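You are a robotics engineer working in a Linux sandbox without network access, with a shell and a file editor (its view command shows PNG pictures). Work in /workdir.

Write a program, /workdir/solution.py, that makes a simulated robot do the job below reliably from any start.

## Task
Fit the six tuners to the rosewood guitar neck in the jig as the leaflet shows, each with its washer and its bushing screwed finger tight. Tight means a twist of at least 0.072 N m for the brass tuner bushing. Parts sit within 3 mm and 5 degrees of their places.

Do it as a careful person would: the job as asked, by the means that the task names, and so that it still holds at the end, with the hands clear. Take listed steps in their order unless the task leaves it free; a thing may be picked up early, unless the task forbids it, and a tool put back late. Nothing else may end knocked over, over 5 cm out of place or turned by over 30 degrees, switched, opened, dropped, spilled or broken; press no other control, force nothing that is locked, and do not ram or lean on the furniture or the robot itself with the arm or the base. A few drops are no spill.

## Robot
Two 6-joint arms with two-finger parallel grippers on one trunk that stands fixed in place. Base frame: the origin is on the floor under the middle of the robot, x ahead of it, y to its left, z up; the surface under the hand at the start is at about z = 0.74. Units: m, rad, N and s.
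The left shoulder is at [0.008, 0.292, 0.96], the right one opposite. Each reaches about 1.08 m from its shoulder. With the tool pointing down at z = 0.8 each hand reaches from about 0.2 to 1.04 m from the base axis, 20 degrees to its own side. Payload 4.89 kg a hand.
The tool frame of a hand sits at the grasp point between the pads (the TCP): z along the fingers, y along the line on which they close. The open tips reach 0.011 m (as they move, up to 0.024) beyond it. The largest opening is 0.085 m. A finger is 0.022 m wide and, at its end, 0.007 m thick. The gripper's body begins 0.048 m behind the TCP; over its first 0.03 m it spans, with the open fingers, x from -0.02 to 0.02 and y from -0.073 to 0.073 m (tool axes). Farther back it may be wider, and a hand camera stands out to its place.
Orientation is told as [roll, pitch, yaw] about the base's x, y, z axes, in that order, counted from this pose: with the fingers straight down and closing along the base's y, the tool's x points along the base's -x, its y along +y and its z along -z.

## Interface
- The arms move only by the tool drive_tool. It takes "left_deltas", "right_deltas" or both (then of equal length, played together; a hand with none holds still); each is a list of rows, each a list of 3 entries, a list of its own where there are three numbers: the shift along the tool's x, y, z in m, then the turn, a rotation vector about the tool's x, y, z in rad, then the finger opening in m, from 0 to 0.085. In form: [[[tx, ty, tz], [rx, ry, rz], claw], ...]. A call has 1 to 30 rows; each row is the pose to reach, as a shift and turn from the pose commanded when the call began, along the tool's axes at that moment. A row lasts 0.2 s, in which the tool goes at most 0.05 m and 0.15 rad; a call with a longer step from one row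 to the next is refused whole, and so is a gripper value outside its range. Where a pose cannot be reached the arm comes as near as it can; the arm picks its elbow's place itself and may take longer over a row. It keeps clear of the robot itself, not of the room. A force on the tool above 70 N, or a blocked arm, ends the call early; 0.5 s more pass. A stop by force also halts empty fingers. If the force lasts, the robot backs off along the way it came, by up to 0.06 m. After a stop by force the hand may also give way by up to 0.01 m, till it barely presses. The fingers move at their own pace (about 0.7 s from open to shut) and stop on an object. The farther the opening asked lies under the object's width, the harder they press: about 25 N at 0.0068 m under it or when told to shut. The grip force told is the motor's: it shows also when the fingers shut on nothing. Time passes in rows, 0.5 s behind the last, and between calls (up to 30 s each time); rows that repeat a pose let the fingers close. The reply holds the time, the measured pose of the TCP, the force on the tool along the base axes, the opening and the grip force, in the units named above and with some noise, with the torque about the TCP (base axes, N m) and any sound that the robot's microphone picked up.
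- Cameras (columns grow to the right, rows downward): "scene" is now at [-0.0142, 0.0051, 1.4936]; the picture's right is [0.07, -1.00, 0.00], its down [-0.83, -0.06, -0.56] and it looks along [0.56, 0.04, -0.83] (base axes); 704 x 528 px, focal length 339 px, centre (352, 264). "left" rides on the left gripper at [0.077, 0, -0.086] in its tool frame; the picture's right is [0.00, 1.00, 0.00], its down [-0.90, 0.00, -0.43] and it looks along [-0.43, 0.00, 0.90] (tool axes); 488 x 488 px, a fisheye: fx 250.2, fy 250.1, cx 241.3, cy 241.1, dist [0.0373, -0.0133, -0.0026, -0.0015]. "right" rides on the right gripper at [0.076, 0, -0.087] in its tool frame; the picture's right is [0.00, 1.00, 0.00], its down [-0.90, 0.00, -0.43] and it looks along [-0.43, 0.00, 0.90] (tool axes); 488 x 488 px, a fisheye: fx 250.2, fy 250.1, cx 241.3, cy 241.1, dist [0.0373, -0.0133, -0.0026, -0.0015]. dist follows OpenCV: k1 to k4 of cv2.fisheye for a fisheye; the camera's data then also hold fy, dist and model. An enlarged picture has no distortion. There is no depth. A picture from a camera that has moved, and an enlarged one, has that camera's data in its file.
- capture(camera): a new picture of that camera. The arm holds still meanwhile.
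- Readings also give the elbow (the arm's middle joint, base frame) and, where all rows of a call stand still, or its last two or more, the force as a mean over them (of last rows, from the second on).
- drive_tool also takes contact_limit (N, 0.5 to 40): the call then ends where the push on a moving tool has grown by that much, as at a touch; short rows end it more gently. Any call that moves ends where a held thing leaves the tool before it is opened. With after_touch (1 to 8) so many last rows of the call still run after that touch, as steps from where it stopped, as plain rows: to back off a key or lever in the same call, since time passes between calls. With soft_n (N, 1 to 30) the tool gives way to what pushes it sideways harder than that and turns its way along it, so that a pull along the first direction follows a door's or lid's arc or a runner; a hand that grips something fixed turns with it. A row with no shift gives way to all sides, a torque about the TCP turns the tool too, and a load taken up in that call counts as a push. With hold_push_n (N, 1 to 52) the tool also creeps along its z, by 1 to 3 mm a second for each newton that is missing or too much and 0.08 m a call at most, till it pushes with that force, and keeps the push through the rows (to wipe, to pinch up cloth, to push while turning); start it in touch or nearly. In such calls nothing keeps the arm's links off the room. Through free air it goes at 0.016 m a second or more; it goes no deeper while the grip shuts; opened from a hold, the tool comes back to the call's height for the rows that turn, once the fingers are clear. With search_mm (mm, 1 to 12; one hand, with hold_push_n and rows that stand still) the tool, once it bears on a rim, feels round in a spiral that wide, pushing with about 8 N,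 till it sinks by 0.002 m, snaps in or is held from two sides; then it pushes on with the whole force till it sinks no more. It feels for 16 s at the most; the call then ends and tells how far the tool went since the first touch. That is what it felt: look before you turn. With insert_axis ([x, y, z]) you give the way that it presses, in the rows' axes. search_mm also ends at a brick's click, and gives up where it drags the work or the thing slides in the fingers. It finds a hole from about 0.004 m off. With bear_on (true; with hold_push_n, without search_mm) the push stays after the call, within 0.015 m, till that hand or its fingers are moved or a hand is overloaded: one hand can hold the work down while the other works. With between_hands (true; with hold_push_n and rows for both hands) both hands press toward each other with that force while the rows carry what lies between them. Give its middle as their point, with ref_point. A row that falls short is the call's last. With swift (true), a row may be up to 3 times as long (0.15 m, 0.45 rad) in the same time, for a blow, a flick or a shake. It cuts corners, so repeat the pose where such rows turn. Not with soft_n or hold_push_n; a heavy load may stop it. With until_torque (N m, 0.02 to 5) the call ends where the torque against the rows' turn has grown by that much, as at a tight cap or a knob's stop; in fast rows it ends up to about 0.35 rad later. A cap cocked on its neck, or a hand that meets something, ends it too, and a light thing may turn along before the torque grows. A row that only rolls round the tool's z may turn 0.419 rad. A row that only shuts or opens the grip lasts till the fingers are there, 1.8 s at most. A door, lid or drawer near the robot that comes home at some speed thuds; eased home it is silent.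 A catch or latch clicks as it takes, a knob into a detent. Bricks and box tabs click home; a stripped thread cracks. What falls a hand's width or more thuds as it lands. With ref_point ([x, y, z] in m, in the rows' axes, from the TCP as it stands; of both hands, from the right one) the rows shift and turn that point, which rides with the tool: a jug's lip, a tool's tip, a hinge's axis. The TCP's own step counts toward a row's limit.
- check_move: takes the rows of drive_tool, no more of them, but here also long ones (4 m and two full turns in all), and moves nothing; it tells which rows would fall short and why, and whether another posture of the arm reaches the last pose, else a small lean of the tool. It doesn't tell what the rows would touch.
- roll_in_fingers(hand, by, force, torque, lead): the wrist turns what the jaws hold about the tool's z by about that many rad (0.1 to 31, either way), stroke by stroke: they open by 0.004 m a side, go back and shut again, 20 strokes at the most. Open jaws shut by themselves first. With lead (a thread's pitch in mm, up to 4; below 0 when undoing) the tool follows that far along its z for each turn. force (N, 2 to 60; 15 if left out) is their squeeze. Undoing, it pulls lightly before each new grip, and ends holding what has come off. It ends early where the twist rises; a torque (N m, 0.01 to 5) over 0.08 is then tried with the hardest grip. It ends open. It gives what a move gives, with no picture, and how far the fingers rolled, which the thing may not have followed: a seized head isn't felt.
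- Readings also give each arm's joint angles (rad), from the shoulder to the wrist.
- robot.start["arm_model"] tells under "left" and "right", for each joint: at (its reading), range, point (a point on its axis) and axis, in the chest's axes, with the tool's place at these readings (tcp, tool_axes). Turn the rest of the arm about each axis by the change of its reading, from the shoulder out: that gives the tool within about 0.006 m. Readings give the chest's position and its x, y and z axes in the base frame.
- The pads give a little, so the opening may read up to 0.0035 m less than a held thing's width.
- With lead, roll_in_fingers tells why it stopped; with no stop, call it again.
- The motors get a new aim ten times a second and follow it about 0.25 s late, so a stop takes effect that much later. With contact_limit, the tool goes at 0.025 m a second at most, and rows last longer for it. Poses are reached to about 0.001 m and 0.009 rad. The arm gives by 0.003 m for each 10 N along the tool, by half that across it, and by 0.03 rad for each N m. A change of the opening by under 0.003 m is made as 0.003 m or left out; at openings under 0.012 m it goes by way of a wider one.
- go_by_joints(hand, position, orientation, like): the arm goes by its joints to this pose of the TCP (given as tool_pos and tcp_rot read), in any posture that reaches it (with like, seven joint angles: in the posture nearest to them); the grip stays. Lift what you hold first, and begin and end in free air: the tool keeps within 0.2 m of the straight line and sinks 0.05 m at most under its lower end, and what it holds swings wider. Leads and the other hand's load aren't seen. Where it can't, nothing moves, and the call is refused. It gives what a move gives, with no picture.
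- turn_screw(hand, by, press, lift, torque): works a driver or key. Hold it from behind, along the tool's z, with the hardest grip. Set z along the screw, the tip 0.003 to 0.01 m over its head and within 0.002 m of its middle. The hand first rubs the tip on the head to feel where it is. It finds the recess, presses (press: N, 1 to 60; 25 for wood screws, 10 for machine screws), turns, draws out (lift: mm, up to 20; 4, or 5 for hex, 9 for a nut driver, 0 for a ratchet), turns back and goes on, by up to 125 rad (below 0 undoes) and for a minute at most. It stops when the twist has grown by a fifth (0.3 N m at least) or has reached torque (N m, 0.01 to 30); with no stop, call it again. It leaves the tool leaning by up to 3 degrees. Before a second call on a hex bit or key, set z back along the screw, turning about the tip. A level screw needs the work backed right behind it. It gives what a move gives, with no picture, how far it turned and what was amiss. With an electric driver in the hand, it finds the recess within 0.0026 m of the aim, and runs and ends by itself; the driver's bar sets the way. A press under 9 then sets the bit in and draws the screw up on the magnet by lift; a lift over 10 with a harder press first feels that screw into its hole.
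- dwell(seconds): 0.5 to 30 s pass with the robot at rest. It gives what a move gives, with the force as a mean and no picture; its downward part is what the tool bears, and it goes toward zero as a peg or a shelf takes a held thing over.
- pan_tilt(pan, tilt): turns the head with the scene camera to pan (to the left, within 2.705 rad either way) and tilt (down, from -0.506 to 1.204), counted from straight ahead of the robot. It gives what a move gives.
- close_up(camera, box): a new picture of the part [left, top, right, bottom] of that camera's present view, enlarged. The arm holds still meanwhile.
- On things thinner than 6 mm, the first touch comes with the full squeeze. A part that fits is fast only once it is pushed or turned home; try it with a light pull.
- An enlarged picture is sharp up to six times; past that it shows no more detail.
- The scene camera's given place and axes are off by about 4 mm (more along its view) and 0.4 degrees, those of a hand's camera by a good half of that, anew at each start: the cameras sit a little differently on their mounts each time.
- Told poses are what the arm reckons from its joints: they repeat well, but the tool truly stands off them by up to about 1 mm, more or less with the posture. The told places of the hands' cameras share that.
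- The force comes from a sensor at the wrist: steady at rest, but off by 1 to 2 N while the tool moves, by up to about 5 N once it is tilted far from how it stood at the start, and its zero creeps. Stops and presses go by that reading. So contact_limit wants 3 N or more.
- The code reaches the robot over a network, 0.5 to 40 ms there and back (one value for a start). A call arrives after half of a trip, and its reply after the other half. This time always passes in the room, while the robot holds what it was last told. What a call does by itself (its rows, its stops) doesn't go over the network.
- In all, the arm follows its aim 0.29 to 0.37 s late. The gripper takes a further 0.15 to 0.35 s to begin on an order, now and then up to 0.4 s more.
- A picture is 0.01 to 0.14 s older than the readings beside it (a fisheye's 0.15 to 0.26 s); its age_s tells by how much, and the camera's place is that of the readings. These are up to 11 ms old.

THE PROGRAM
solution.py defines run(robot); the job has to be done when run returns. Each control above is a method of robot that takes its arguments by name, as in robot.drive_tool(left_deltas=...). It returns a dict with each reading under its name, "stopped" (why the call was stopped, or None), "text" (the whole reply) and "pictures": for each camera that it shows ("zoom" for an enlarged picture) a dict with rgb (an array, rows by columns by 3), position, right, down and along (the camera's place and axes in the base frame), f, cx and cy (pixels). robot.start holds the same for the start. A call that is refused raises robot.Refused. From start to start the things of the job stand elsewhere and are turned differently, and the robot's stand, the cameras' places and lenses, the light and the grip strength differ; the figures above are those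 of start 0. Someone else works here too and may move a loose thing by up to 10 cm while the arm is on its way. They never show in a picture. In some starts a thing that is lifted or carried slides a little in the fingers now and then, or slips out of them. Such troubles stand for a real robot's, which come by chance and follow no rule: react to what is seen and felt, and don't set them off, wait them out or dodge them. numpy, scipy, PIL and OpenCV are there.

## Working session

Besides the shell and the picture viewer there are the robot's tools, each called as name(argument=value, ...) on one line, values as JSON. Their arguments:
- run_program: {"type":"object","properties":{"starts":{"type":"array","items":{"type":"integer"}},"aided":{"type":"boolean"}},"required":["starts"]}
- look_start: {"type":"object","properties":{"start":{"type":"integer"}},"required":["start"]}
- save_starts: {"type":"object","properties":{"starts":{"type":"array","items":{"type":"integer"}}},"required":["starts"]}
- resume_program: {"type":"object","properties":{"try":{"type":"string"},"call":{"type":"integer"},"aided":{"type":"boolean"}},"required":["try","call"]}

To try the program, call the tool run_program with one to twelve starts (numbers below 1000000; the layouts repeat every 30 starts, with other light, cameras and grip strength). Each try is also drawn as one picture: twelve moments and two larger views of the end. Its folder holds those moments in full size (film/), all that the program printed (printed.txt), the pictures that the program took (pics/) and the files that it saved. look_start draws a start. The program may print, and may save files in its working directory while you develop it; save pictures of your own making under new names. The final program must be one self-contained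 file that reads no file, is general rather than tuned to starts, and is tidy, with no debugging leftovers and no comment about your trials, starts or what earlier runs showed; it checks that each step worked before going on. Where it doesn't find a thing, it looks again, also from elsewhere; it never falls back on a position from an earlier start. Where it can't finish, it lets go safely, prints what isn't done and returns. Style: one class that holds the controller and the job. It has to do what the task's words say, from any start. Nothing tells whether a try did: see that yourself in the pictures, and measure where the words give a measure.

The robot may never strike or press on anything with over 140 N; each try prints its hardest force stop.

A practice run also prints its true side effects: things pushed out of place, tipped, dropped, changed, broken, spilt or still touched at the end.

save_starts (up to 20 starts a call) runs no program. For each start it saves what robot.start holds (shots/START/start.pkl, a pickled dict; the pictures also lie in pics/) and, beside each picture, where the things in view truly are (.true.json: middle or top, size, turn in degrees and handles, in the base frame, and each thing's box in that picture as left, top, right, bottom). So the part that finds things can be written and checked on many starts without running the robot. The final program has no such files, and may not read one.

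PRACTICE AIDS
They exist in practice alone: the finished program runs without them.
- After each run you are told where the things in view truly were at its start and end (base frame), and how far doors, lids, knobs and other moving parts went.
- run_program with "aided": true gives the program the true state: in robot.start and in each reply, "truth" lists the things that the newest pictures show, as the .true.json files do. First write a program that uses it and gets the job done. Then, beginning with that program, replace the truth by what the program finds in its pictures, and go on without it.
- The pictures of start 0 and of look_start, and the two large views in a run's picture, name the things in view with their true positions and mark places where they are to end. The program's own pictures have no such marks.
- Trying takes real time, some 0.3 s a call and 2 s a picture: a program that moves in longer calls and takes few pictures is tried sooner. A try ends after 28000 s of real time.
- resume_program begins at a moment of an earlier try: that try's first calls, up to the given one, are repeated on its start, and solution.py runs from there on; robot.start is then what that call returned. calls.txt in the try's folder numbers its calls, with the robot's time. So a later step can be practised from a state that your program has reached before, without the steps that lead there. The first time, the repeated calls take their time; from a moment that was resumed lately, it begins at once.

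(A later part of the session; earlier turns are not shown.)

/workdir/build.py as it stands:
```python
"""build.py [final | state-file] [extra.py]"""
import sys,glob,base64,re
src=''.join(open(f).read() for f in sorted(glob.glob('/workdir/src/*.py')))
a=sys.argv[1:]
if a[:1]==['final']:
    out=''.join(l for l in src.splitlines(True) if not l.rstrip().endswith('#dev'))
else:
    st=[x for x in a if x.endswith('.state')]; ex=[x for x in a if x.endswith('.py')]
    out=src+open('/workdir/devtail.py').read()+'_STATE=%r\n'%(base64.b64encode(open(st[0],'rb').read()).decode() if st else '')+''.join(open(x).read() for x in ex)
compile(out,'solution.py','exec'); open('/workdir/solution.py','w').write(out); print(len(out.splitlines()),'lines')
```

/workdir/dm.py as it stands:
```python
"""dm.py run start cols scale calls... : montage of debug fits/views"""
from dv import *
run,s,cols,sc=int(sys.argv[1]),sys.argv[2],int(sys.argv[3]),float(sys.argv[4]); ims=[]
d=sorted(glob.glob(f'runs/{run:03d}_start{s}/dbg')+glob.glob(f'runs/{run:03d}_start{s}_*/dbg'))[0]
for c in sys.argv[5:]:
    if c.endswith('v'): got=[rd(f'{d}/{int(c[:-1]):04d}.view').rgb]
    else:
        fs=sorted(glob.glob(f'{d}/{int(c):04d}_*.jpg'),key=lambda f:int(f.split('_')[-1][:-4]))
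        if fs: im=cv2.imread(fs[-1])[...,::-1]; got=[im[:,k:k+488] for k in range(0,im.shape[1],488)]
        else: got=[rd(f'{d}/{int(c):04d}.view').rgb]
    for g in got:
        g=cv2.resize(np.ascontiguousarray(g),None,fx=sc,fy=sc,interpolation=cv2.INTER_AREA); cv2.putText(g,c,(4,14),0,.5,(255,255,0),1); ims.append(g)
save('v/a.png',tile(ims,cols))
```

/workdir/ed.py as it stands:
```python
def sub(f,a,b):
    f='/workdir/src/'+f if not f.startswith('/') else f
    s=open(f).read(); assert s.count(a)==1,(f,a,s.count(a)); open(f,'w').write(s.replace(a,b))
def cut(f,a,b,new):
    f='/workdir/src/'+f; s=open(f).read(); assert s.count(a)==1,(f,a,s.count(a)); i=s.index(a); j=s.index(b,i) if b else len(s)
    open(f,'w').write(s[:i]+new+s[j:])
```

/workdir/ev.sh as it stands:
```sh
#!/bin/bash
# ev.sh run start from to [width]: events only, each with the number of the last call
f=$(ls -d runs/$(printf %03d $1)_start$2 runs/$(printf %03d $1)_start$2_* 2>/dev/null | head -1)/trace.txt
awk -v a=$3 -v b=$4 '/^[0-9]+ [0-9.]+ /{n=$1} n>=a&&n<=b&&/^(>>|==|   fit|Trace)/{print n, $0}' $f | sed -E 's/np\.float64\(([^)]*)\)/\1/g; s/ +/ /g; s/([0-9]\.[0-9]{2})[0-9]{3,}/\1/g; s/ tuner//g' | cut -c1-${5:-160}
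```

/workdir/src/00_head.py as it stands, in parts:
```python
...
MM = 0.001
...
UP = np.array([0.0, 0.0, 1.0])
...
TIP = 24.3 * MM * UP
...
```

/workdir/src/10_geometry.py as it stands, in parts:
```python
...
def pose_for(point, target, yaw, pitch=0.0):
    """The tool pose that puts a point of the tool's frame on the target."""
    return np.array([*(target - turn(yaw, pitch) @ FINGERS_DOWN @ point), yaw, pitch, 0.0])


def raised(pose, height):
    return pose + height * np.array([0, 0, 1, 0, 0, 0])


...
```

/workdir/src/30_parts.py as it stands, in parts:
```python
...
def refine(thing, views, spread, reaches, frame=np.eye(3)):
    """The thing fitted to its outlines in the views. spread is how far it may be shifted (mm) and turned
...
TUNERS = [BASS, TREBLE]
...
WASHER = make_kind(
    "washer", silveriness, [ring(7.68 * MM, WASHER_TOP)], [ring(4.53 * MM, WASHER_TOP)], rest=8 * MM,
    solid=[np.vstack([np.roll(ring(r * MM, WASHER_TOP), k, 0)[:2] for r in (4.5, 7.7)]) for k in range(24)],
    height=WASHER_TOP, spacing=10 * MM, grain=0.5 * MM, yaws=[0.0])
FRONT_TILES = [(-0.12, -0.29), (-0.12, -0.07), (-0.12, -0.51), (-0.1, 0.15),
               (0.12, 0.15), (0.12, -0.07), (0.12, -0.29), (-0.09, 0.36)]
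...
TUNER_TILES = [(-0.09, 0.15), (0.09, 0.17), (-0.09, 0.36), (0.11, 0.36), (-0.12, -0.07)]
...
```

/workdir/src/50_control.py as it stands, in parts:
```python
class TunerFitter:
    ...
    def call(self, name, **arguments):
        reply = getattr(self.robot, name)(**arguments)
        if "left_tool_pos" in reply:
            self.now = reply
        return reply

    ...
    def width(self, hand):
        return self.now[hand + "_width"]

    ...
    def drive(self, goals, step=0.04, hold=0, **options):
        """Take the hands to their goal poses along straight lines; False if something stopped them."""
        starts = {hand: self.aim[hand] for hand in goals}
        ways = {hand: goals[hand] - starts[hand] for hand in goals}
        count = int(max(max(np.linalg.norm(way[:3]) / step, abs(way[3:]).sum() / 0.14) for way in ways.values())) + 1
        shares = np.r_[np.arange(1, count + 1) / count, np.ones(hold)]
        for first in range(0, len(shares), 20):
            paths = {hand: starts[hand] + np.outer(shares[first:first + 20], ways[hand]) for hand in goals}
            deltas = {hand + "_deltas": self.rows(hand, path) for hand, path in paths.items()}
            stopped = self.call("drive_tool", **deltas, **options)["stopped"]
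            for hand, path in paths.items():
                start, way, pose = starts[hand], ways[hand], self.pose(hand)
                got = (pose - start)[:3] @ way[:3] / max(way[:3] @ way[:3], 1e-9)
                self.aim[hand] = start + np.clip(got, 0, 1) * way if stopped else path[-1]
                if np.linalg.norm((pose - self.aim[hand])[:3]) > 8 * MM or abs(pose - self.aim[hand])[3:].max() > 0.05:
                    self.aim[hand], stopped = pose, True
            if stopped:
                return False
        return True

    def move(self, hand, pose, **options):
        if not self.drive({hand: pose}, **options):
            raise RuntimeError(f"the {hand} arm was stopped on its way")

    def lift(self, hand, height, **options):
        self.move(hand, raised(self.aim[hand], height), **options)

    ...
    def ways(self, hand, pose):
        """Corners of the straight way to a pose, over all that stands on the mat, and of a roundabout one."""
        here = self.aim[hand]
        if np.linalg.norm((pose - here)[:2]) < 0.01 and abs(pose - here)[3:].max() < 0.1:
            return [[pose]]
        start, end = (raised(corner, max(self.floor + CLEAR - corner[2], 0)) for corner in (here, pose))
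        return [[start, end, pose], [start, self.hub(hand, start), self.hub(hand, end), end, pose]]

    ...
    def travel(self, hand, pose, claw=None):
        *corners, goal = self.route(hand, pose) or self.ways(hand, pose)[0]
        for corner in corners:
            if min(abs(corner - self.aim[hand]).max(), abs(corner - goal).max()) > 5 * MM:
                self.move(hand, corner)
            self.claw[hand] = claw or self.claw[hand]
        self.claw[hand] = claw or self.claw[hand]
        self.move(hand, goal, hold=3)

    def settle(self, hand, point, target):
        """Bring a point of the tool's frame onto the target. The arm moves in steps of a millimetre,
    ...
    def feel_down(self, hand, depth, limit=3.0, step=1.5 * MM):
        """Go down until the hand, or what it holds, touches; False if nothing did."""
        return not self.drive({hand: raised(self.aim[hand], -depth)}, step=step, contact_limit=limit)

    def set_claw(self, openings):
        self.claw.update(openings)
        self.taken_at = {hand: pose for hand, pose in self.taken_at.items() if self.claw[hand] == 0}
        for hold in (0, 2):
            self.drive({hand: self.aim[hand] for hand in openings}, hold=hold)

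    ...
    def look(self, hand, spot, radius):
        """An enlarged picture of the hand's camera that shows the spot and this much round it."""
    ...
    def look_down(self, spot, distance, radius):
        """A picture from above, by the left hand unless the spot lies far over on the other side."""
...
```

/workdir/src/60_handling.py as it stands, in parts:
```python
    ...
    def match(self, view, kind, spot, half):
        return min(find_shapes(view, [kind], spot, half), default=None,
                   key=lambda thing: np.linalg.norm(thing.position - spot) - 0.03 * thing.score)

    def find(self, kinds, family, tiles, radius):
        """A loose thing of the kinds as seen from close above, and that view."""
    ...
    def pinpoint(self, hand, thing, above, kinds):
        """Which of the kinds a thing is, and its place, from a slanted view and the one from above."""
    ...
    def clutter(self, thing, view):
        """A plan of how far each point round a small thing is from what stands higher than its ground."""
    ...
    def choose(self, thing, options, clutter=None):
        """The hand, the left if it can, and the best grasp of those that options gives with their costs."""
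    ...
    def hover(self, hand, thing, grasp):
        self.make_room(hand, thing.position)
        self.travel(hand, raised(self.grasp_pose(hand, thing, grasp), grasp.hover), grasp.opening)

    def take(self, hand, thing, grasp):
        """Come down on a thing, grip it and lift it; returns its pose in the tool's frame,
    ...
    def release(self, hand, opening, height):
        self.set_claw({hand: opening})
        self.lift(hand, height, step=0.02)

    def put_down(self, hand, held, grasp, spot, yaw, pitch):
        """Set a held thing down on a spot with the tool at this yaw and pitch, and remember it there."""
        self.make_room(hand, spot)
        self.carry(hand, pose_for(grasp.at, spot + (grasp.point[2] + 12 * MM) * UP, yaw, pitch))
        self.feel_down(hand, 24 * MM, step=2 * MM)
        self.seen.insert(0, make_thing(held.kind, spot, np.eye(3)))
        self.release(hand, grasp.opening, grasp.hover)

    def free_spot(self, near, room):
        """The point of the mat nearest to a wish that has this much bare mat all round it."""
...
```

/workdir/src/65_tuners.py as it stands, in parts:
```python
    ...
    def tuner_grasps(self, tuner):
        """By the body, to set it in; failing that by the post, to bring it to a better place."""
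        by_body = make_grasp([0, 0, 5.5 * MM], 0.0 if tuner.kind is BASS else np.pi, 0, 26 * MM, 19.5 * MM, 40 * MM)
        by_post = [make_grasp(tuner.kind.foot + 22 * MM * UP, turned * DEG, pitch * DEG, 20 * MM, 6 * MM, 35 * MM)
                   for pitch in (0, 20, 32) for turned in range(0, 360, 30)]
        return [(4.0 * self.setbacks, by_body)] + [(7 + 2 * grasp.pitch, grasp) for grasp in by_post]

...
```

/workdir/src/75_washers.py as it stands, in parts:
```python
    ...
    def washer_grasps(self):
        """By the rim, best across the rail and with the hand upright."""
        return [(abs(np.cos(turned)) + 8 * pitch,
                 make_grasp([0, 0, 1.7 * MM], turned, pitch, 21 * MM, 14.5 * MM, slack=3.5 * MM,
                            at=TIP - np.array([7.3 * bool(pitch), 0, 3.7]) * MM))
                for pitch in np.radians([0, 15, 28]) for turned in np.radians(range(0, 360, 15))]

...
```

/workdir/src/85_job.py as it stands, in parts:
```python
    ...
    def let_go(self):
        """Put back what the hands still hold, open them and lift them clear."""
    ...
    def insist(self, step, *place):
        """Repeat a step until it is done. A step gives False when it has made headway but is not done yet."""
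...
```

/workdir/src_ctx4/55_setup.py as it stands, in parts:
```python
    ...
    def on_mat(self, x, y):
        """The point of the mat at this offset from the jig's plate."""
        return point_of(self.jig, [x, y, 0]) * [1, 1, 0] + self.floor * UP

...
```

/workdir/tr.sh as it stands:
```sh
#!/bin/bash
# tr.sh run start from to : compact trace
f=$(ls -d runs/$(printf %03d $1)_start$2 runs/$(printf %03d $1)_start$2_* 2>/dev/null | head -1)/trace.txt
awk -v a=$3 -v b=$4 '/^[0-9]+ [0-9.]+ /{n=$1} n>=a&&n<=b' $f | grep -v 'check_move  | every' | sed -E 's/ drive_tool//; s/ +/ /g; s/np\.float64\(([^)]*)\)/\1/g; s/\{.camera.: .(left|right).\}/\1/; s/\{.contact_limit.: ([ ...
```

```bash
cd /workdir; ./tr.sh 29 0 70 90 200 | grep -v '^T\|check_move'; ./ev.sh 29 7 70 100 200;  ./tr.sh 29 7 236 275 170 | grep -v '^T\|check_move\| fit'
```

```text
70 77.0 l [ 427.9 282.8 850.8 -354. 2. 0. ] w21.6 g0.1 F[-0.2, -0.7, 0.3] M[0.09, -0.02, 0.01] 
71 78.2 l [ 427.9 282.8 850.8 -354. 2. 0. ] w21.6 g0.1 F[-0.3, -0.4, 0.2] M[0.05, -0.03, 0.0] 
74 79.1 l [ 427.4 282.9 858.7 -354. 2. 0. ] w21.6 g0.1 F[-0.2, -0.1, 0.7] M[0.02, 0.0, 0.01] 
75 80.2 l [ 482.9 264.1 859. -356. 138. -2. ] w21.6 g0.0 F[-0.4, -0.1, -0.1] M[0.0, -0.06, 0.01] 
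76 81.6 l [ 483. 264.8 853.6 -354. 138. -2. ] w21.6 g0.2 F[-1.1, -0.2, 0.1] M[0.04, -0.16, 0.01] 
77 81.6 close_up left
 fit 0077_7 [ -0.18 0.16 0. -0. 0. -37.17 0. 0. ] [1. 1.]
>> close [('washer', 1.0)]
>> grasps left [(0.5, 60, 0, 0), (0.5, 240, 0, 0), (0.7, 45, 0, 0), (0.7, 225, 0, 0)]
80 82.6 l [ 483.1 264.8 858.9 -354. 138. -2. ] w21.6 g0.1 F[-0.6, -0.2, -0.4] M[0.04, -0.09, 0.01] 
81 85.7 l [ 425.7 279.3 859.7 1042. 2. -5. ] w21.6 g0.1 F[0.2, -0.7, 0.2] M[0.1, 0.04, 0.02] 
82 87.4 l [ 425.5 279.3 801.7 1040. 3. -5. ] w21.6 g0.0 F[-0.1, -0.7, 0.3] M[0.1, 0.02, 0.02] 
83 87.4 close_up left
 fit 0083_8 [ 0.09 -0.13 0.41 -0. 0. -32.21 -0.38 0.3 ] [1. 1. 1. 1.]
>> fits [('washer', 0.1, 1.0)]
 fit 0083_9 [ 0. -0. -0. -0. 0. -0.09 0. 0. ] [1. 1.]
84 88.3 l [ 426.4 279.4 801.9 1014. 3. -4. ] w21.6 g0.1 F[0.4, 0.0, 0.8] M[0.01, 0.06, 0.03] 
85 91.4 CL3.0 l [ 426.4 279.1 773.2 1014. 2. -4. ] w21.6 g0.1 F[0.1, -0.6, 1.1] M[0.12, -0.01, 0.01] | TOUCH
86 92.6 l [ 426.5 279.1 774.5 1014. 2. -4. ] w0.0 g14.9 F[-0.5, -0.8, 4.6] M[0.14, 0.05, 0.01] 
87 93.9 l [ 426.5 279.1 774.5 1014. 2. -4. ] w0.0 g15.1 F[-1.1, -0.6, 4.7] M[0.13, -0.03, 0.01] 
88 95.8 l [ 426.5 279.1 774.5 1014. 2. -4. ] w22.1 g0.1 F[0.4, -0.8, 0.3] M[0.11, 0.06, 0.0] 
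89 97.0 l [ 426.5 279.1 774.6 1014. 2. -4. ] w22.1 g0.0 F[0.3, -1.2, 0.2] M[0.16, 0.04, 0.01] 
90 98.7 l [ 426. 279.1 859.2 1014. 2. -6. ] w22.1 g0.1 F[-0.3, -0.6, -0.2] M[0.09, -0.03, -0.01] 
77 >> close []
82 fit 0082_7 [ -0.21 0.02 0. 0. 0. -15.38 0. 0. ] [1. 1.]
82 >> close [('washer', 1.0)]
82 >> grasps left [(0.0, 90, 0, 0), (0.0, 270, 0, 0), (2.0, 285, 0, 0), (2.0, 105, 0, 0)]
87 fit 0087_8 [-0.15 -0.39 0.55 -0. -0. 0.79 0.14 0.39] [1. 1. 1. 1.]
87 >> fits [('washer', 8.5, 1.0)]
87 fit 0087_9 [ 0. 0.01 0. 0. 0. -0.44 0. 0. ] [1. 1.]
97 fit 0097_10 [-0.23 0.03 -0.12 7.54 0.54 -7.46 0. 0. ] [1. 1.]
238 275.9 l [ 434.5 -48.6 861.1 -900. 140. -2. ] w22.0 g0.0 F[0.2, 0.6, 0.3] M[-0.08, 0.01, 0.03] | stops so far: 1, the hardest at 70 N
239 277.0 l [ 434.6 -48.5 861.2 -900. 138. -2. ] w22.0 g0.0 F[0.0, 0.8, 0.4] M[-0.11, -0.02, 0.02] | stops so far: 1, the hardest at 70 N
240 277.0 close_up left
>> close [('washer', 1.0)]
>> grasps left [(0.0, 90, 0, 0), (0.0, 270, 0, 0), (2.0, 285, 0, 0), (2.0, 105, 0, 0)]
243 281.6 l [ 395.5 0.6 860.5 1574. 2. 2. ] w22.0 g0.1 F[0.0, 0.8, 0.7] M[-0.1, -0.01, 0.02] | stops so far: 1, the hardest at 70 N
244 283.3 l [ 394.9 0.3 811.1 1573. 2. 2. ] w22.0 g0.0 F[0.1, 0.6, 0.8] M[-0.09, 0.01, 0.03] | stops so far: 1, the hardest at 70 N
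245 283.3 close_up left
246 284.3 l [ 394.9 0.3 811.2 1563. 2. 2. ] w22.0 g0.1 F[0.2, 0.7, 0.9] M[-0.09, 0.02, 0.02] | stops so far: 1, the hardest at 70 N
247 287.2 CL3.0 l [ 395.2 -0.1 781.6 1563. 2. 2. ] w22.0 g0.1 F[0.2, 0.4, 0.8] M[-0.06, 0.04, 0.02] | stops so far: 1, the hardest at 70 N
248 288.3 l [ 395.2 -0.1 781.4 1563. 2. 2. ] w0.0 g36.2 F[0.1, 0.7, 0.7] M[-0.1, 0.01, 0.01] | stops so far: 1, the hardest at 70 N the held thing left the tool; the comm
249 289.6 l [ 395.2 -0.1 781.6 1563. 2. 2. ] w0.0 g36.4 F[0.0, 0.6, 0.9] M[-0.08, 0.01, 0.02] | stops so far: 1, the hardest at 70 N
250 291.1 l [ 395.2 -0.1 781.6 1563. 2. 2. ] w22.0 g0.0 F[0.0, 0.8, 0.7] M[-0.11, -0.02, 0.01] | stops so far: 1, the hardest at 70 N
251 292.4 l [ 395.2 -0.1 781.6 1563. 2. 2. ] w22.0 g0.1 F[0.1, 0.5, 0.5] M[-0.08, 0.02, 0.01] | stops so far: 1, the hardest at 70 N
252 293.9 l [ 394.9 0.3 861.6 1563. 2. 0. ] w22.0 g0.1 F[-0.1, 0.8, 0.3] M[-0.11, -0.01, 0.01] | stops so far: 1, the hardest at 70 N
255 298.6 l [ 329.9 -97.2 860.9 -976. 133. -2. ] w22.0 g0.1 F[0.0, 0.9, 0.3] M[-0.13, 0.0, 0.02] | stops so far: 1, the hardest at 70 N
256 299.5 l [ 326.5 -102.2 861.6 -1101. 140. 3. ] w22.0 g0.1 F[0.2, 0.6, 0.3] M[-0.09, 0.02, 0.02] | stops so far: 1, the hardest at 70 N
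257 301.0 l [ 326.8 -102.3 854.3 -1101. 140. 3. ] w22.0 g0.1 F[-0.1, 0.2, 0.8] M[-0.04, -0.04, 0.01] | stops so far: 1, the hardest at 70 N
258 301.0 close_up left
>> close []
261 301.9 l [ 326.7 -102.3 861.8 -1101. 140. 3. ] w22.0 g0.0 F[0.1, 0.3, 0.1] M[-0.04, 0.0, 0.0] | stops so far: 1, the hardest at 70 N
262 304.0 l [ 401.1 -139.7 992.1 -1028. 138. -2. ] w22.0 g0.1 F[0.0, 0.4, 0.3] M[-0.06, 0.0, 0.0] | stops so far: 1, the hardest at 70 N
263 304.0 close_up left
>> seen [('washer', [0.382, -0.001, 0.757], 0.76)]
266 306.2 l [ 420.8 -51. 861.8 -922. 136. 0. ] w22.0 g0.2 F[0.2, 0.2, 0.5] M[-0.04, 0.0, 0.02] | stops so far: 1, the hardest at 70 N
267 306.2 close_up left
>> close [('washer', 0.76)]
>> grasps left [(14.3, 0, 0, 0), (14.3, 180, 0, 0), (14.9, 165, 0, 0), (14.9, 345, 0, 0)]
270 308.6 l [383.5 -0.1 861.4 4. 0. -3. ] w22.0 g0.0 F[0.2, 0.2, 0.7] M[-0.03, 0.03, 0.01] | stops so far: 1, the hardest at 70 N
271 310.3 l [382.5 0. 811.3 2. 0. -3. ] w22.0 g0.0 F[0.4, 0.3, 0.8] M[-0.05, 0.05, 0.01] | stops so far: 1, the hardest at 70 N
272 310.3 close_up left
273 311.3 l [382.5 0.8 803.5 2. 0. -3. ] w22.0 g0.0 F[0.2, 0.4, 0.8] M[-0.06, 0.01, 0.03] | stops so far: 1, the hardest at 70 N
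274 313.9 CL3.0 l [382.6 0.4 780.9 2. 0. -2. ] w22.0 g0.6 F[0.4, 0.2, 1.6] M[-0.01, 0.04, 0.02] | stops so far: 1, the hardest at 70 N TOUCH
275 315.4 l [382.7 0.7 858.4 2. -2. -3. ] w22.0 g0.0 F[0.1, 0.2, 0.3] M[-0.04, 0.01, 0.02] | stops so far: 1, the hardest at 70 N
```

```bash
cd /workdir; for s in 0 7; do grep -h '>> fits' runs/029_start$s/trace.txt | sed -E 's/np.float64//; s/>> fits//' | tr '\n' ' '; echo; done; ./ev.sh 29 7 240 247; n=$(grep -n 'hardest at 70' runs/029_start7/trace.txt | head -1 | cut -d: -f1); sed -n "$((n-12)),$((n+3))p" runs/029_start7/trace.txt | grep -v '^T\|check_move' | cut -c1-330;  python3 dm.py 29 7 4 .7 240 245 267 272
```

```text
 [('washer', (7.9), 1.0)]  [('washer', (0.1), 1.0)]  [('washer', (0.2), 1.0)]  [('washer', (7.8), 1.0)]  [('washer', (0.1), 1.0)]  [('washer', (-0.0), 1.0)]  [('washer', (7.9), 1.0)]  [('washer', (0.2), 1.0)]  [('washer', (-0.1), 1.0)]  [('washer', (7.8), 1.0)]  [('washer', (-8.3), 1.0)]  [('washer', (-8.2), 1.0)] 
 [('washer', (8.5), 1.0)]  [('washer', (8.5), 1.0)]  [('washer', (0.8), 1.0)]  [('washer', (8.7), 1.0)]  [('washer', (1.0), 1.0)]  [('washer', (1.5), 1.0)]  [('washer', (8.6), 1.0)]  [('washer', (1.2), 1.0)]  [('washer', (0.7), 1.0)]  [('washer', (8.7), 1.0)]  [('washer', (0.7), 1.0)]  [('washer', (0.9), 1.0)] 
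240 fit 0240_34 [ 0.24 0.11 0. 0. 0. -32.76 0. 0. ] [1. 1.]
240 >> close [('washer', 1.0)]
240 >> grasps left [(0.0, 90, 0, 0), (0.0, 270, 0, 0), (2.0, 285, 0, 0), (2.0, 105, 0, 0)]
245 fit 0245_35 [ 0.01 -0.4 0.72 -0. 0. -7.43 0.22 0.41] [1. 1. 1. 1.]
245 >> fits [('washer', 8.7, 1.0)]
245 fit 0245_36 [ 0. 0.01 0. 0. 0. -0.39 0. 0. ] [1. 1.]
225 255.2 drive_tool  l [ 568.3  322.   859.5 -190.   142.    -2. ] w22.0 g0.1 F[-0.2, 0.4, 0.4] M[-0.05, -0.04, 0.02] | 
226 258.7 drive_tool  l [ 501.1  336.3  860.2 1575.   263.     2. ] w22.0 g0.0 F[0.2, 0.9, 1.1] M[-0.07, 0.03, 0.02] | 
227 260.4 drive_tool  l [ 500.5  336.3  803.8 1573.   264.     2. ] w22.0 g0.1 F[0.3, 0.8, 1.0] M[-0.06, 0.06, 0.01] | 
228 260.4 close_up {'camera': 'left'}
   fit 0228_32 [ -0.06  -0.19   0.74  -0.    -0.   -56.87   0.09   0.17] [1. 1. 1. 1.]
>> fits [('washer', np.float64(0.7), 1.0)]
   fit 0228_33 [ 0.   -0.    0.    0.    0.   -7.38  0.    0.  ] [1. 1.]
229 261.4 drive_tool  l [ 500.7  336.3  803.9 1510.   264.     2. ] w22.0 g0.0 F[0.2, 0.7, 0.9] M[-0.05, 0.04, 0.02] | 
230 264.5 drive_tool {'contact_limit': 3.0} l [ 500.3  336.5  774.8 1510.   264.     2. ] w22.0 g0.0 F[0.3, 0.9, 1.3] M[-0.08, 0.05, 0.02] | stopped in row 11 (left hand): TOUCH
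231 265.7 drive_tool  l [ 500.3  336.4  775.7 1510.   264.     2. ] w0.0 g35.0 F[-1.1, 1.0, 3.0] M[-0.09, 0.06, 0.03] | stops so far: 1, the hardest at 70 N stopped in row 1 (left hand): the force on the tool passed its limit at 70 N (the readings are from after the stop); the commanded pose is now the measured one
232 267.0 drive_tool  l [ 500.4  336.3  775.8 1510.   262.     2. ] w0.0 g34.7 F[-0.6, 1.2, 2.6] M[-0.06, 0.03, 0.04] | stops so far: 1, the hardest at 70 N
233 268.2 drive_tool  l [ 500.4  336.4  776.  1510.   262.     2. ] w22.0 g0.0 F[0.0, 1.1, 1.6] M[-0.09, 0.03, 0.02] | stops so far: 1, the hardest at 70 N
234 269.6 drive_tool  l [ 500.4  336.4  776.  1510.   262.     2. ] w22.0 g0.1 F[0.0, 1.0, 1.4] M[-0.1, 0.02, 0.03] | stops so far: 1, the hardest at 70 N
```

View /workdir/v/a.png

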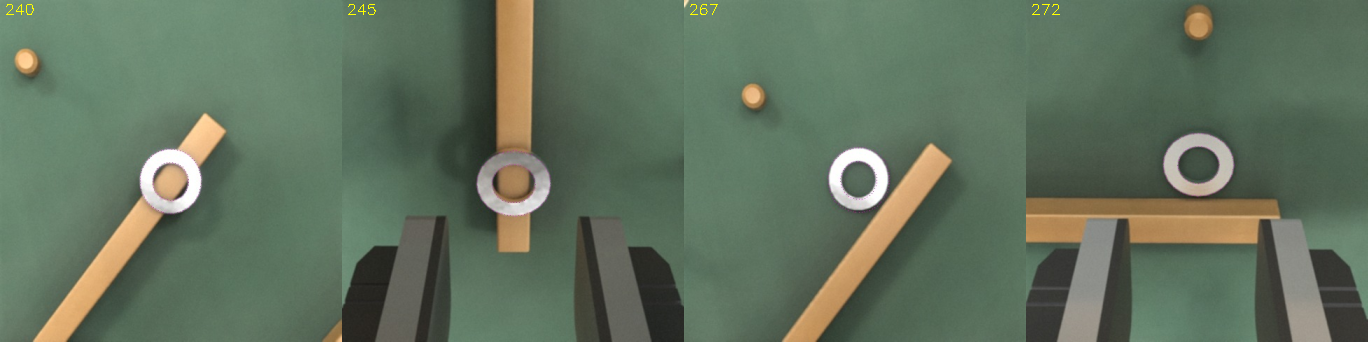

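```bash
cd /workdir; for d in runs/029_start* runs/028_start*; do echo "$d $(grep -h -m1 'contact_limit' $d/trace.txt | sed -E 's/.*l \[(.*)\] w.* F(.*) M.*/\1 \2/') $(grep -h '>> jig' $d/trace.txt) $(grep -h -m1 -B1 '>> jig' $d/trace.txt | head -1 | cut -c15-90)"; done; grep -h 'TOUCH' runs/029_start7/trace.txt | cut -c1-150
```

```text
runs/029_start0 484.9 157.  808.1   5.    2.    0.  [0.0, -0.5, 0.4] >> jig [486.9671 152.9593 777.6   ] -0.0021145494062213073 [-5.55 -1.73 -0.07  4.08  1.8   6.66  2.89 -4.5  -6.51] [0.99 1.   0.98 1.  
runs/029_start27 587.  204.9 807.4  -5.   -2.    1.  [0.0, -0.1, 1.0] >> jig [587.1445 203.5608 777.5   ] 0.0016472332236753052 [-1.31  0.03 -0.46  4.61  2.82 -2.67  0.31 -1.04  4.36] [1.   1.   0.95 1.  
runs/029_start6 586.7 200.2 806.7   2.    2.    0.  [0.6, 0.3, 0.2] >> jig [587.0732 202.9303 777.6   ] -0.0004994110863878134 [ 0.65  1.95 -0.42 -2.03  3.98  2.4   0.6   2.43 -0.97] [0.93 0.97 0.98 0.97
runs/029_start7 488.7 205.7 806.4   4.    2.   -2.  [-0.1, 0.6, 0.6] >> jig [487.2632 203.8562 777.2   ] 0.0024414160897703627 [-0.51 -1.25 -0.32  3.02 -2.4  -2.03 -0.85 -2.    2.11] [0.96 0.97 0.9  0.95
runs/028_start1 390.8 152.  804.5   3.    1.   -2.  [-0.9, -0.2, 1.3] >> jig [387.0848 153.3704 777.9   ] 0.002369053589036418 [ 3.14 -1.66 -2.72  1.76  2.95 -1.03 -3.73  0.78  2.14] [0.99 0.9  1.   0.96
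runs/028_start10 438.4 154.5 804.3  -2.    2.   -2.  [-0.6, 0.6, 0.2] >> jig [437.1145 153.1139 777.2   ] -0.001130266805162703 [ 1.53 -0.77 -2.05  1.43 -4.51 -2.63 -1.29 -1.31  0.92] [1.   1.   1.   1.  
runs/028_start11 385.5 206.5 814.4   2.    1.    4.  [1.2, 0.6, 0.3] >> jig [387.3537 202.8774 777.7   ] -0.0004310307904301618 [-5.14 -0.7   6.55  5.18 -1.74  0.89  2.05 -3.59 -0.17] [1.   0.94 1.   1.  
runs/028_start13 438.9 203.8 810.3  -7.    0.   -2.  [0.3, -0.3, 0.3] >> jig [436.9678 202.9683 777.5   ] -0.0011454457892759496 [-0.38 -1.2   3.31  3.26  0.75 -3.11 -1.5  -1.17  4.07] [1.   0.99 0.95 0.93
runs/028_start17 488.4 203.4 802.6   3.    3.   -2.  [-0.2, 0.2, 0.1] >> jig [486.74   203.0191 777.7   ] -0.0005051349909137418 [ 1.47 -1.81 -4.77  0.91  5.44  0.73 -1.28 -0.28  0.17] [0.83 1.   1.   1.  
runs/028_start2 687.7 201.2 808.9   4.    0.   -2.  [0.4, -0.1, 0.7] >> jig [687.2152 203.4785 777.3   ] -0.0001777985419797497 [-0.7   2.17  1.35  6.7   3.76  1.07 -0.29  2.6  -0.89] [1. 1. 1. 1. 1. 1.]
runs/028_start20 388.4 204.  811.8  -4.    2.   -2.  [0.4, -0.2, 0.2] >> jig [387.0339 203.275  777.6   ] 0.0006476913661966179 [-0.04  0.57  4.41  5.03 -2.16 -2.14 -0.99 -0.37  1.15] [0.96 0.7  1.   0.99
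runs/028_start21 784.5 206.7 810.7   3.   -4.   -1.  [-0.1, 0.4, -0.1] >> jig [786.8651 202.9348 777.2   ] 0.00018299215727775775 [-3.78 -2.69  4.41  1.46 -1.56 -0.3   2.25 -3.85  0.3 ] [1.   0.65 0.99 1.  
runs/028_start3 434.7 201.3 807.8   0.   -2.   -2.  [-0.6, -0.9, 0.6] >> jig [436.9611 203.2712 777.5   ] 0.0007874841218165912 [-2.34  1.75  0.38  0.98  3.07 -2.32  2.17  1.14  2.35] [1. 1. 1. 1. 1. 1.]
runs/028_start4 386.9 150.2 804.1   3.    2.   -2.  [0.2, 0.2, -0.3] >> jig [387.0186 152.9606 777.5   ] -0.00012924930456562333 [ 0.32  1.85 -3.22  5.03  5.39  1.52  0.18  2.24 -0.55] [1.   1.   0.98 0.99
runs/028_start8 389.9 200.9 804.4  -2.    0.    0.  [0.2, -0.4, 0.0] >> jig [387.0303 203.0278 777.4   ] 0.00014168147110450767 [ 2.37 -0.34 -2.49  1.74  6.38  1.86 -2.75  2.08 -0.08] [1.   0.98 0.94 0.93
runs/028_start9 389.9 154.4 805.4   5.    2.    2.  [0.0, -0.4, 0.7] >> jig [386.9656 153.0614 777.4   ] 0.0007648989616054431 [ 1.24 -1.71 -1.93  5.3  -3.94  1.52 -3.07 -1.75 -2.41] [1.   1.   1.   0.99
44 48.1 drive_tool {'contact_limit': 3.0} l [488.5 205.9 801.5   4.    2.   -2. ] w11.6 g0.1 F[0.2, 0.4, 0.9] M[-0.06, 0.04, 0.02] | stopped in row 8 
113 122.5 drive_tool {'contact_limit': 3.0} l [409.2 338.3 772.8 848.    0.    0. ] w18.4 g0.0 F[0.4, 0.4, 1.3] M[-0.06, 0.07, 0.01] | stopped in row 
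153 168.9 drive_tool {'contact_limit': 3.0} l [ 466.8  334.2  773.  -494.    -2.     0. ] w18.4 g0.0 F[-0.2, 0.5, 1.3] M[-0.07, -0.01, 0.02] | stopped
171 190.5 drive_tool {'contact_limit': 3.0} l [ 466.9  333.3  775.  2405.   258.     0. ] w18.0 g0.3 F[0.2, 0.5, 1.8] M[-0.1, 0.06, -0.01] | stopped i
212 241.9 drive_tool {'contact_limit': 3.0} l [ 507.6  337.3  772.8 1526.     1.     2. ] w22.4 g0.0 F[-0.3, 0.7, 1.6] M[-0.08, -0.05, 0.02] | stopped
230 264.5 drive_tool {'contact_limit': 3.0} l [ 500.3  336.5  774.8 1510.   264.     2. ] w22.0 g0.0 F[0.3, 0.9, 1.3] M[-0.08, 0.05, 0.02] | stopped i
274 313.9 drive_tool {'contact_limit': 3.0} l [382.6   0.4 780.9   2.    0.   -2. ] w22.0 g0.6 F[0.4, 0.2, 1.6] M[-0.01, 0.04, 0.02] | stops so far: 1
296 332.7 drive_tool {'contact_limit': 3.0} l [380.8   0.2 774.7   4.  264.   -2. ] w22.0 g0.1 F[0.3, 0.0, 1.4] M[0.03, 0.02, 0.02] | stops so far: 1,
```

```bash
cd /workdir; cat > e.py <<'E'
from ed import *
cut('50_control.py','''            stopped = self.call("drive_tool"''','''            if stopped:
                return False''','''            reply = self.call("drive_tool", **deltas, **options)
            stopped = reply["stopped"]
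            for hand, path in paths.items():
                start, way, pose = starts[hand], ways[hand], self.pose(hand)
                got = (pose - start)[:3] @ way[:3] / max(way[:3] @ way[:3], 1e-9)
                self.aim[hand] = start + np.clip(got, 0, 1) * way if stopped else path[-1]
                miss = abs(pose - self.aim[hand])
                if miss[:3].max() > 8 * MM or miss[3:].max() > 0.05 or "now the measured one" in reply["text"]:
                    self.aim[hand], stopped = pose, True
''')
sub('50_control.py','''        self.move(hand, goal, hold=3)
''','''        self.move(hand, goal, hold=3)
        self.aim[hand] = (self.aim[hand] + self.pose(hand)) / 2
''')
E
python3 e.py; grep -h -o 'commanded pose[^;|]*' runs/02[6-9]_start*/trace.txt | sort | uniq -c; grep -h -i 'fell short\|falls short\|could not\|came as near' runs/028_start8/trace.txt | grep -v check_move | cut -c1-600 | head -3
cat > x.py <<'E'
def flat(job):
    washer, above = job.find([WASHER], [WASHER], FRONT_TILES, 0.04)
    spot = job.free_spot(job.on_mat(-0.05, 0.12), 0.03)
    washer.axes = job.jig.axes
    hand, grasp = job.choose(washer, job.washer_grasps(), job.clutter(washer, above))
    job.hover(hand, washer, grasp)
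    held = job.take(hand, job.pinpoint(hand, washer, above, [WASHER]), grasp)
    job.put_down(hand, held, grasp, spot, 0, 0)
    pos = spot
    for press in (0, 1.5, 4):
        for w in (15, 14.3, 13.5, 12.5):
            job.travel(hand, pose_for(TIP, pos + 0.03 * UP, 0), 21 * MM)
            v = job.look(hand, pos, 0.035); t = job.match(v, WASHER, pos, 0.025)
            if t is None: print('lost'); return
            pos = refine(t, [v], (2, 2, 0, 0, 0, 0), (2, 1, 0.5)).position
            job.move(hand, pose_for(TIP, pos + 0.005 * UP, 0), hold=2)
            job.settle(hand, TIP, pos + 0.005 * UP)
            job.feel_down(hand, 0.008, step=MM)
            if press: job.drive({hand: raised(job.aim[hand], -press * MM)}, hold=2)
            z0, f0 = job.pose(hand)[2], job.now['left_wrist_force'][2]
            job.set_claw({hand: w * MM})
            a = (job.width(hand) * 1000, job.now['left_finger_force'], job.now['left_wrist_force'][2], round((job.pose(hand)[2] - z0) * 1000, 1))
            job.drive({hand: raised(job.aim[hand], 0.012)}, step=0.004, hold=3)
            b = (job.width(hand) * 1000, job.now['left_finger_force'])
            job.look(hand, pos, 0.02)
            tz = [t['centre'][2] for t in job.now.get('truth', []) if 'washer' in t['name'] and np.linalg.norm(t['centre'] - pos) < .03]
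            print(press, w, _calls, f0, np.round(a, 1), np.round(b, 1), tz)
            job.feel_down(hand, 0.010, step=2 * MM); job.release(hand, 21 * MM, 0.02)
def drops(job):
    out = []
    for k in range(6):
        try:
            kind = TUNERS[k // 3]; h = (0.045, 0.08)[k % 2]
            tuner, above = job.find([kind], TUNERS, TUNER_TILES, 0.05)
            hand, grasp = job.choose(tuner, job.tuner_grasps(tuner))
            job.hover(hand, tuner, grasp)
            held = job.take(hand, job.pinpoint(hand, tuner, above, [kind]), grasp)
            a = job.on_mat(-0.11, 0.05 - 0.09 * k) if k < 4 else job.on_mat(0.1 * (k - 4.5), 0.2)
            job.travel(hand, np.r_[a + (h + 0.03) * UP, job.aim[hand][3:]])
            job.claw[hand] = 0.026
            job.drive({hand: job.aim[hand] + [0, -0.15, 0, 0, 0, 0]})
            job.lift(hand, 0.05)
            job.look_down(a - [0, .08, 0], 0.3, 0.15)
            print('drop', h, _calls, [(np.round((t['centre'] - a) * 1000).tolist(), t['tilt']) for t in job.now.get('truth', []) if 'tuner' in t['name'] and 'side' in t['name'] and np.linalg.norm(t['centre'] - a + [0, .08, 0]) < .11])
        except Exception as e:
            print('fail', k, _calls, repr(e)); job.let_go()
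def _MAIN(job):
    job.insist(job.find_jig); job.insist(job.calibrate_left)
    (flat if job.jig.position[0] < 0.55 else drops)(job)
E
python3 build.py x.py
```

```text
      9 commanded pose is now the measured one
1475 lines
```

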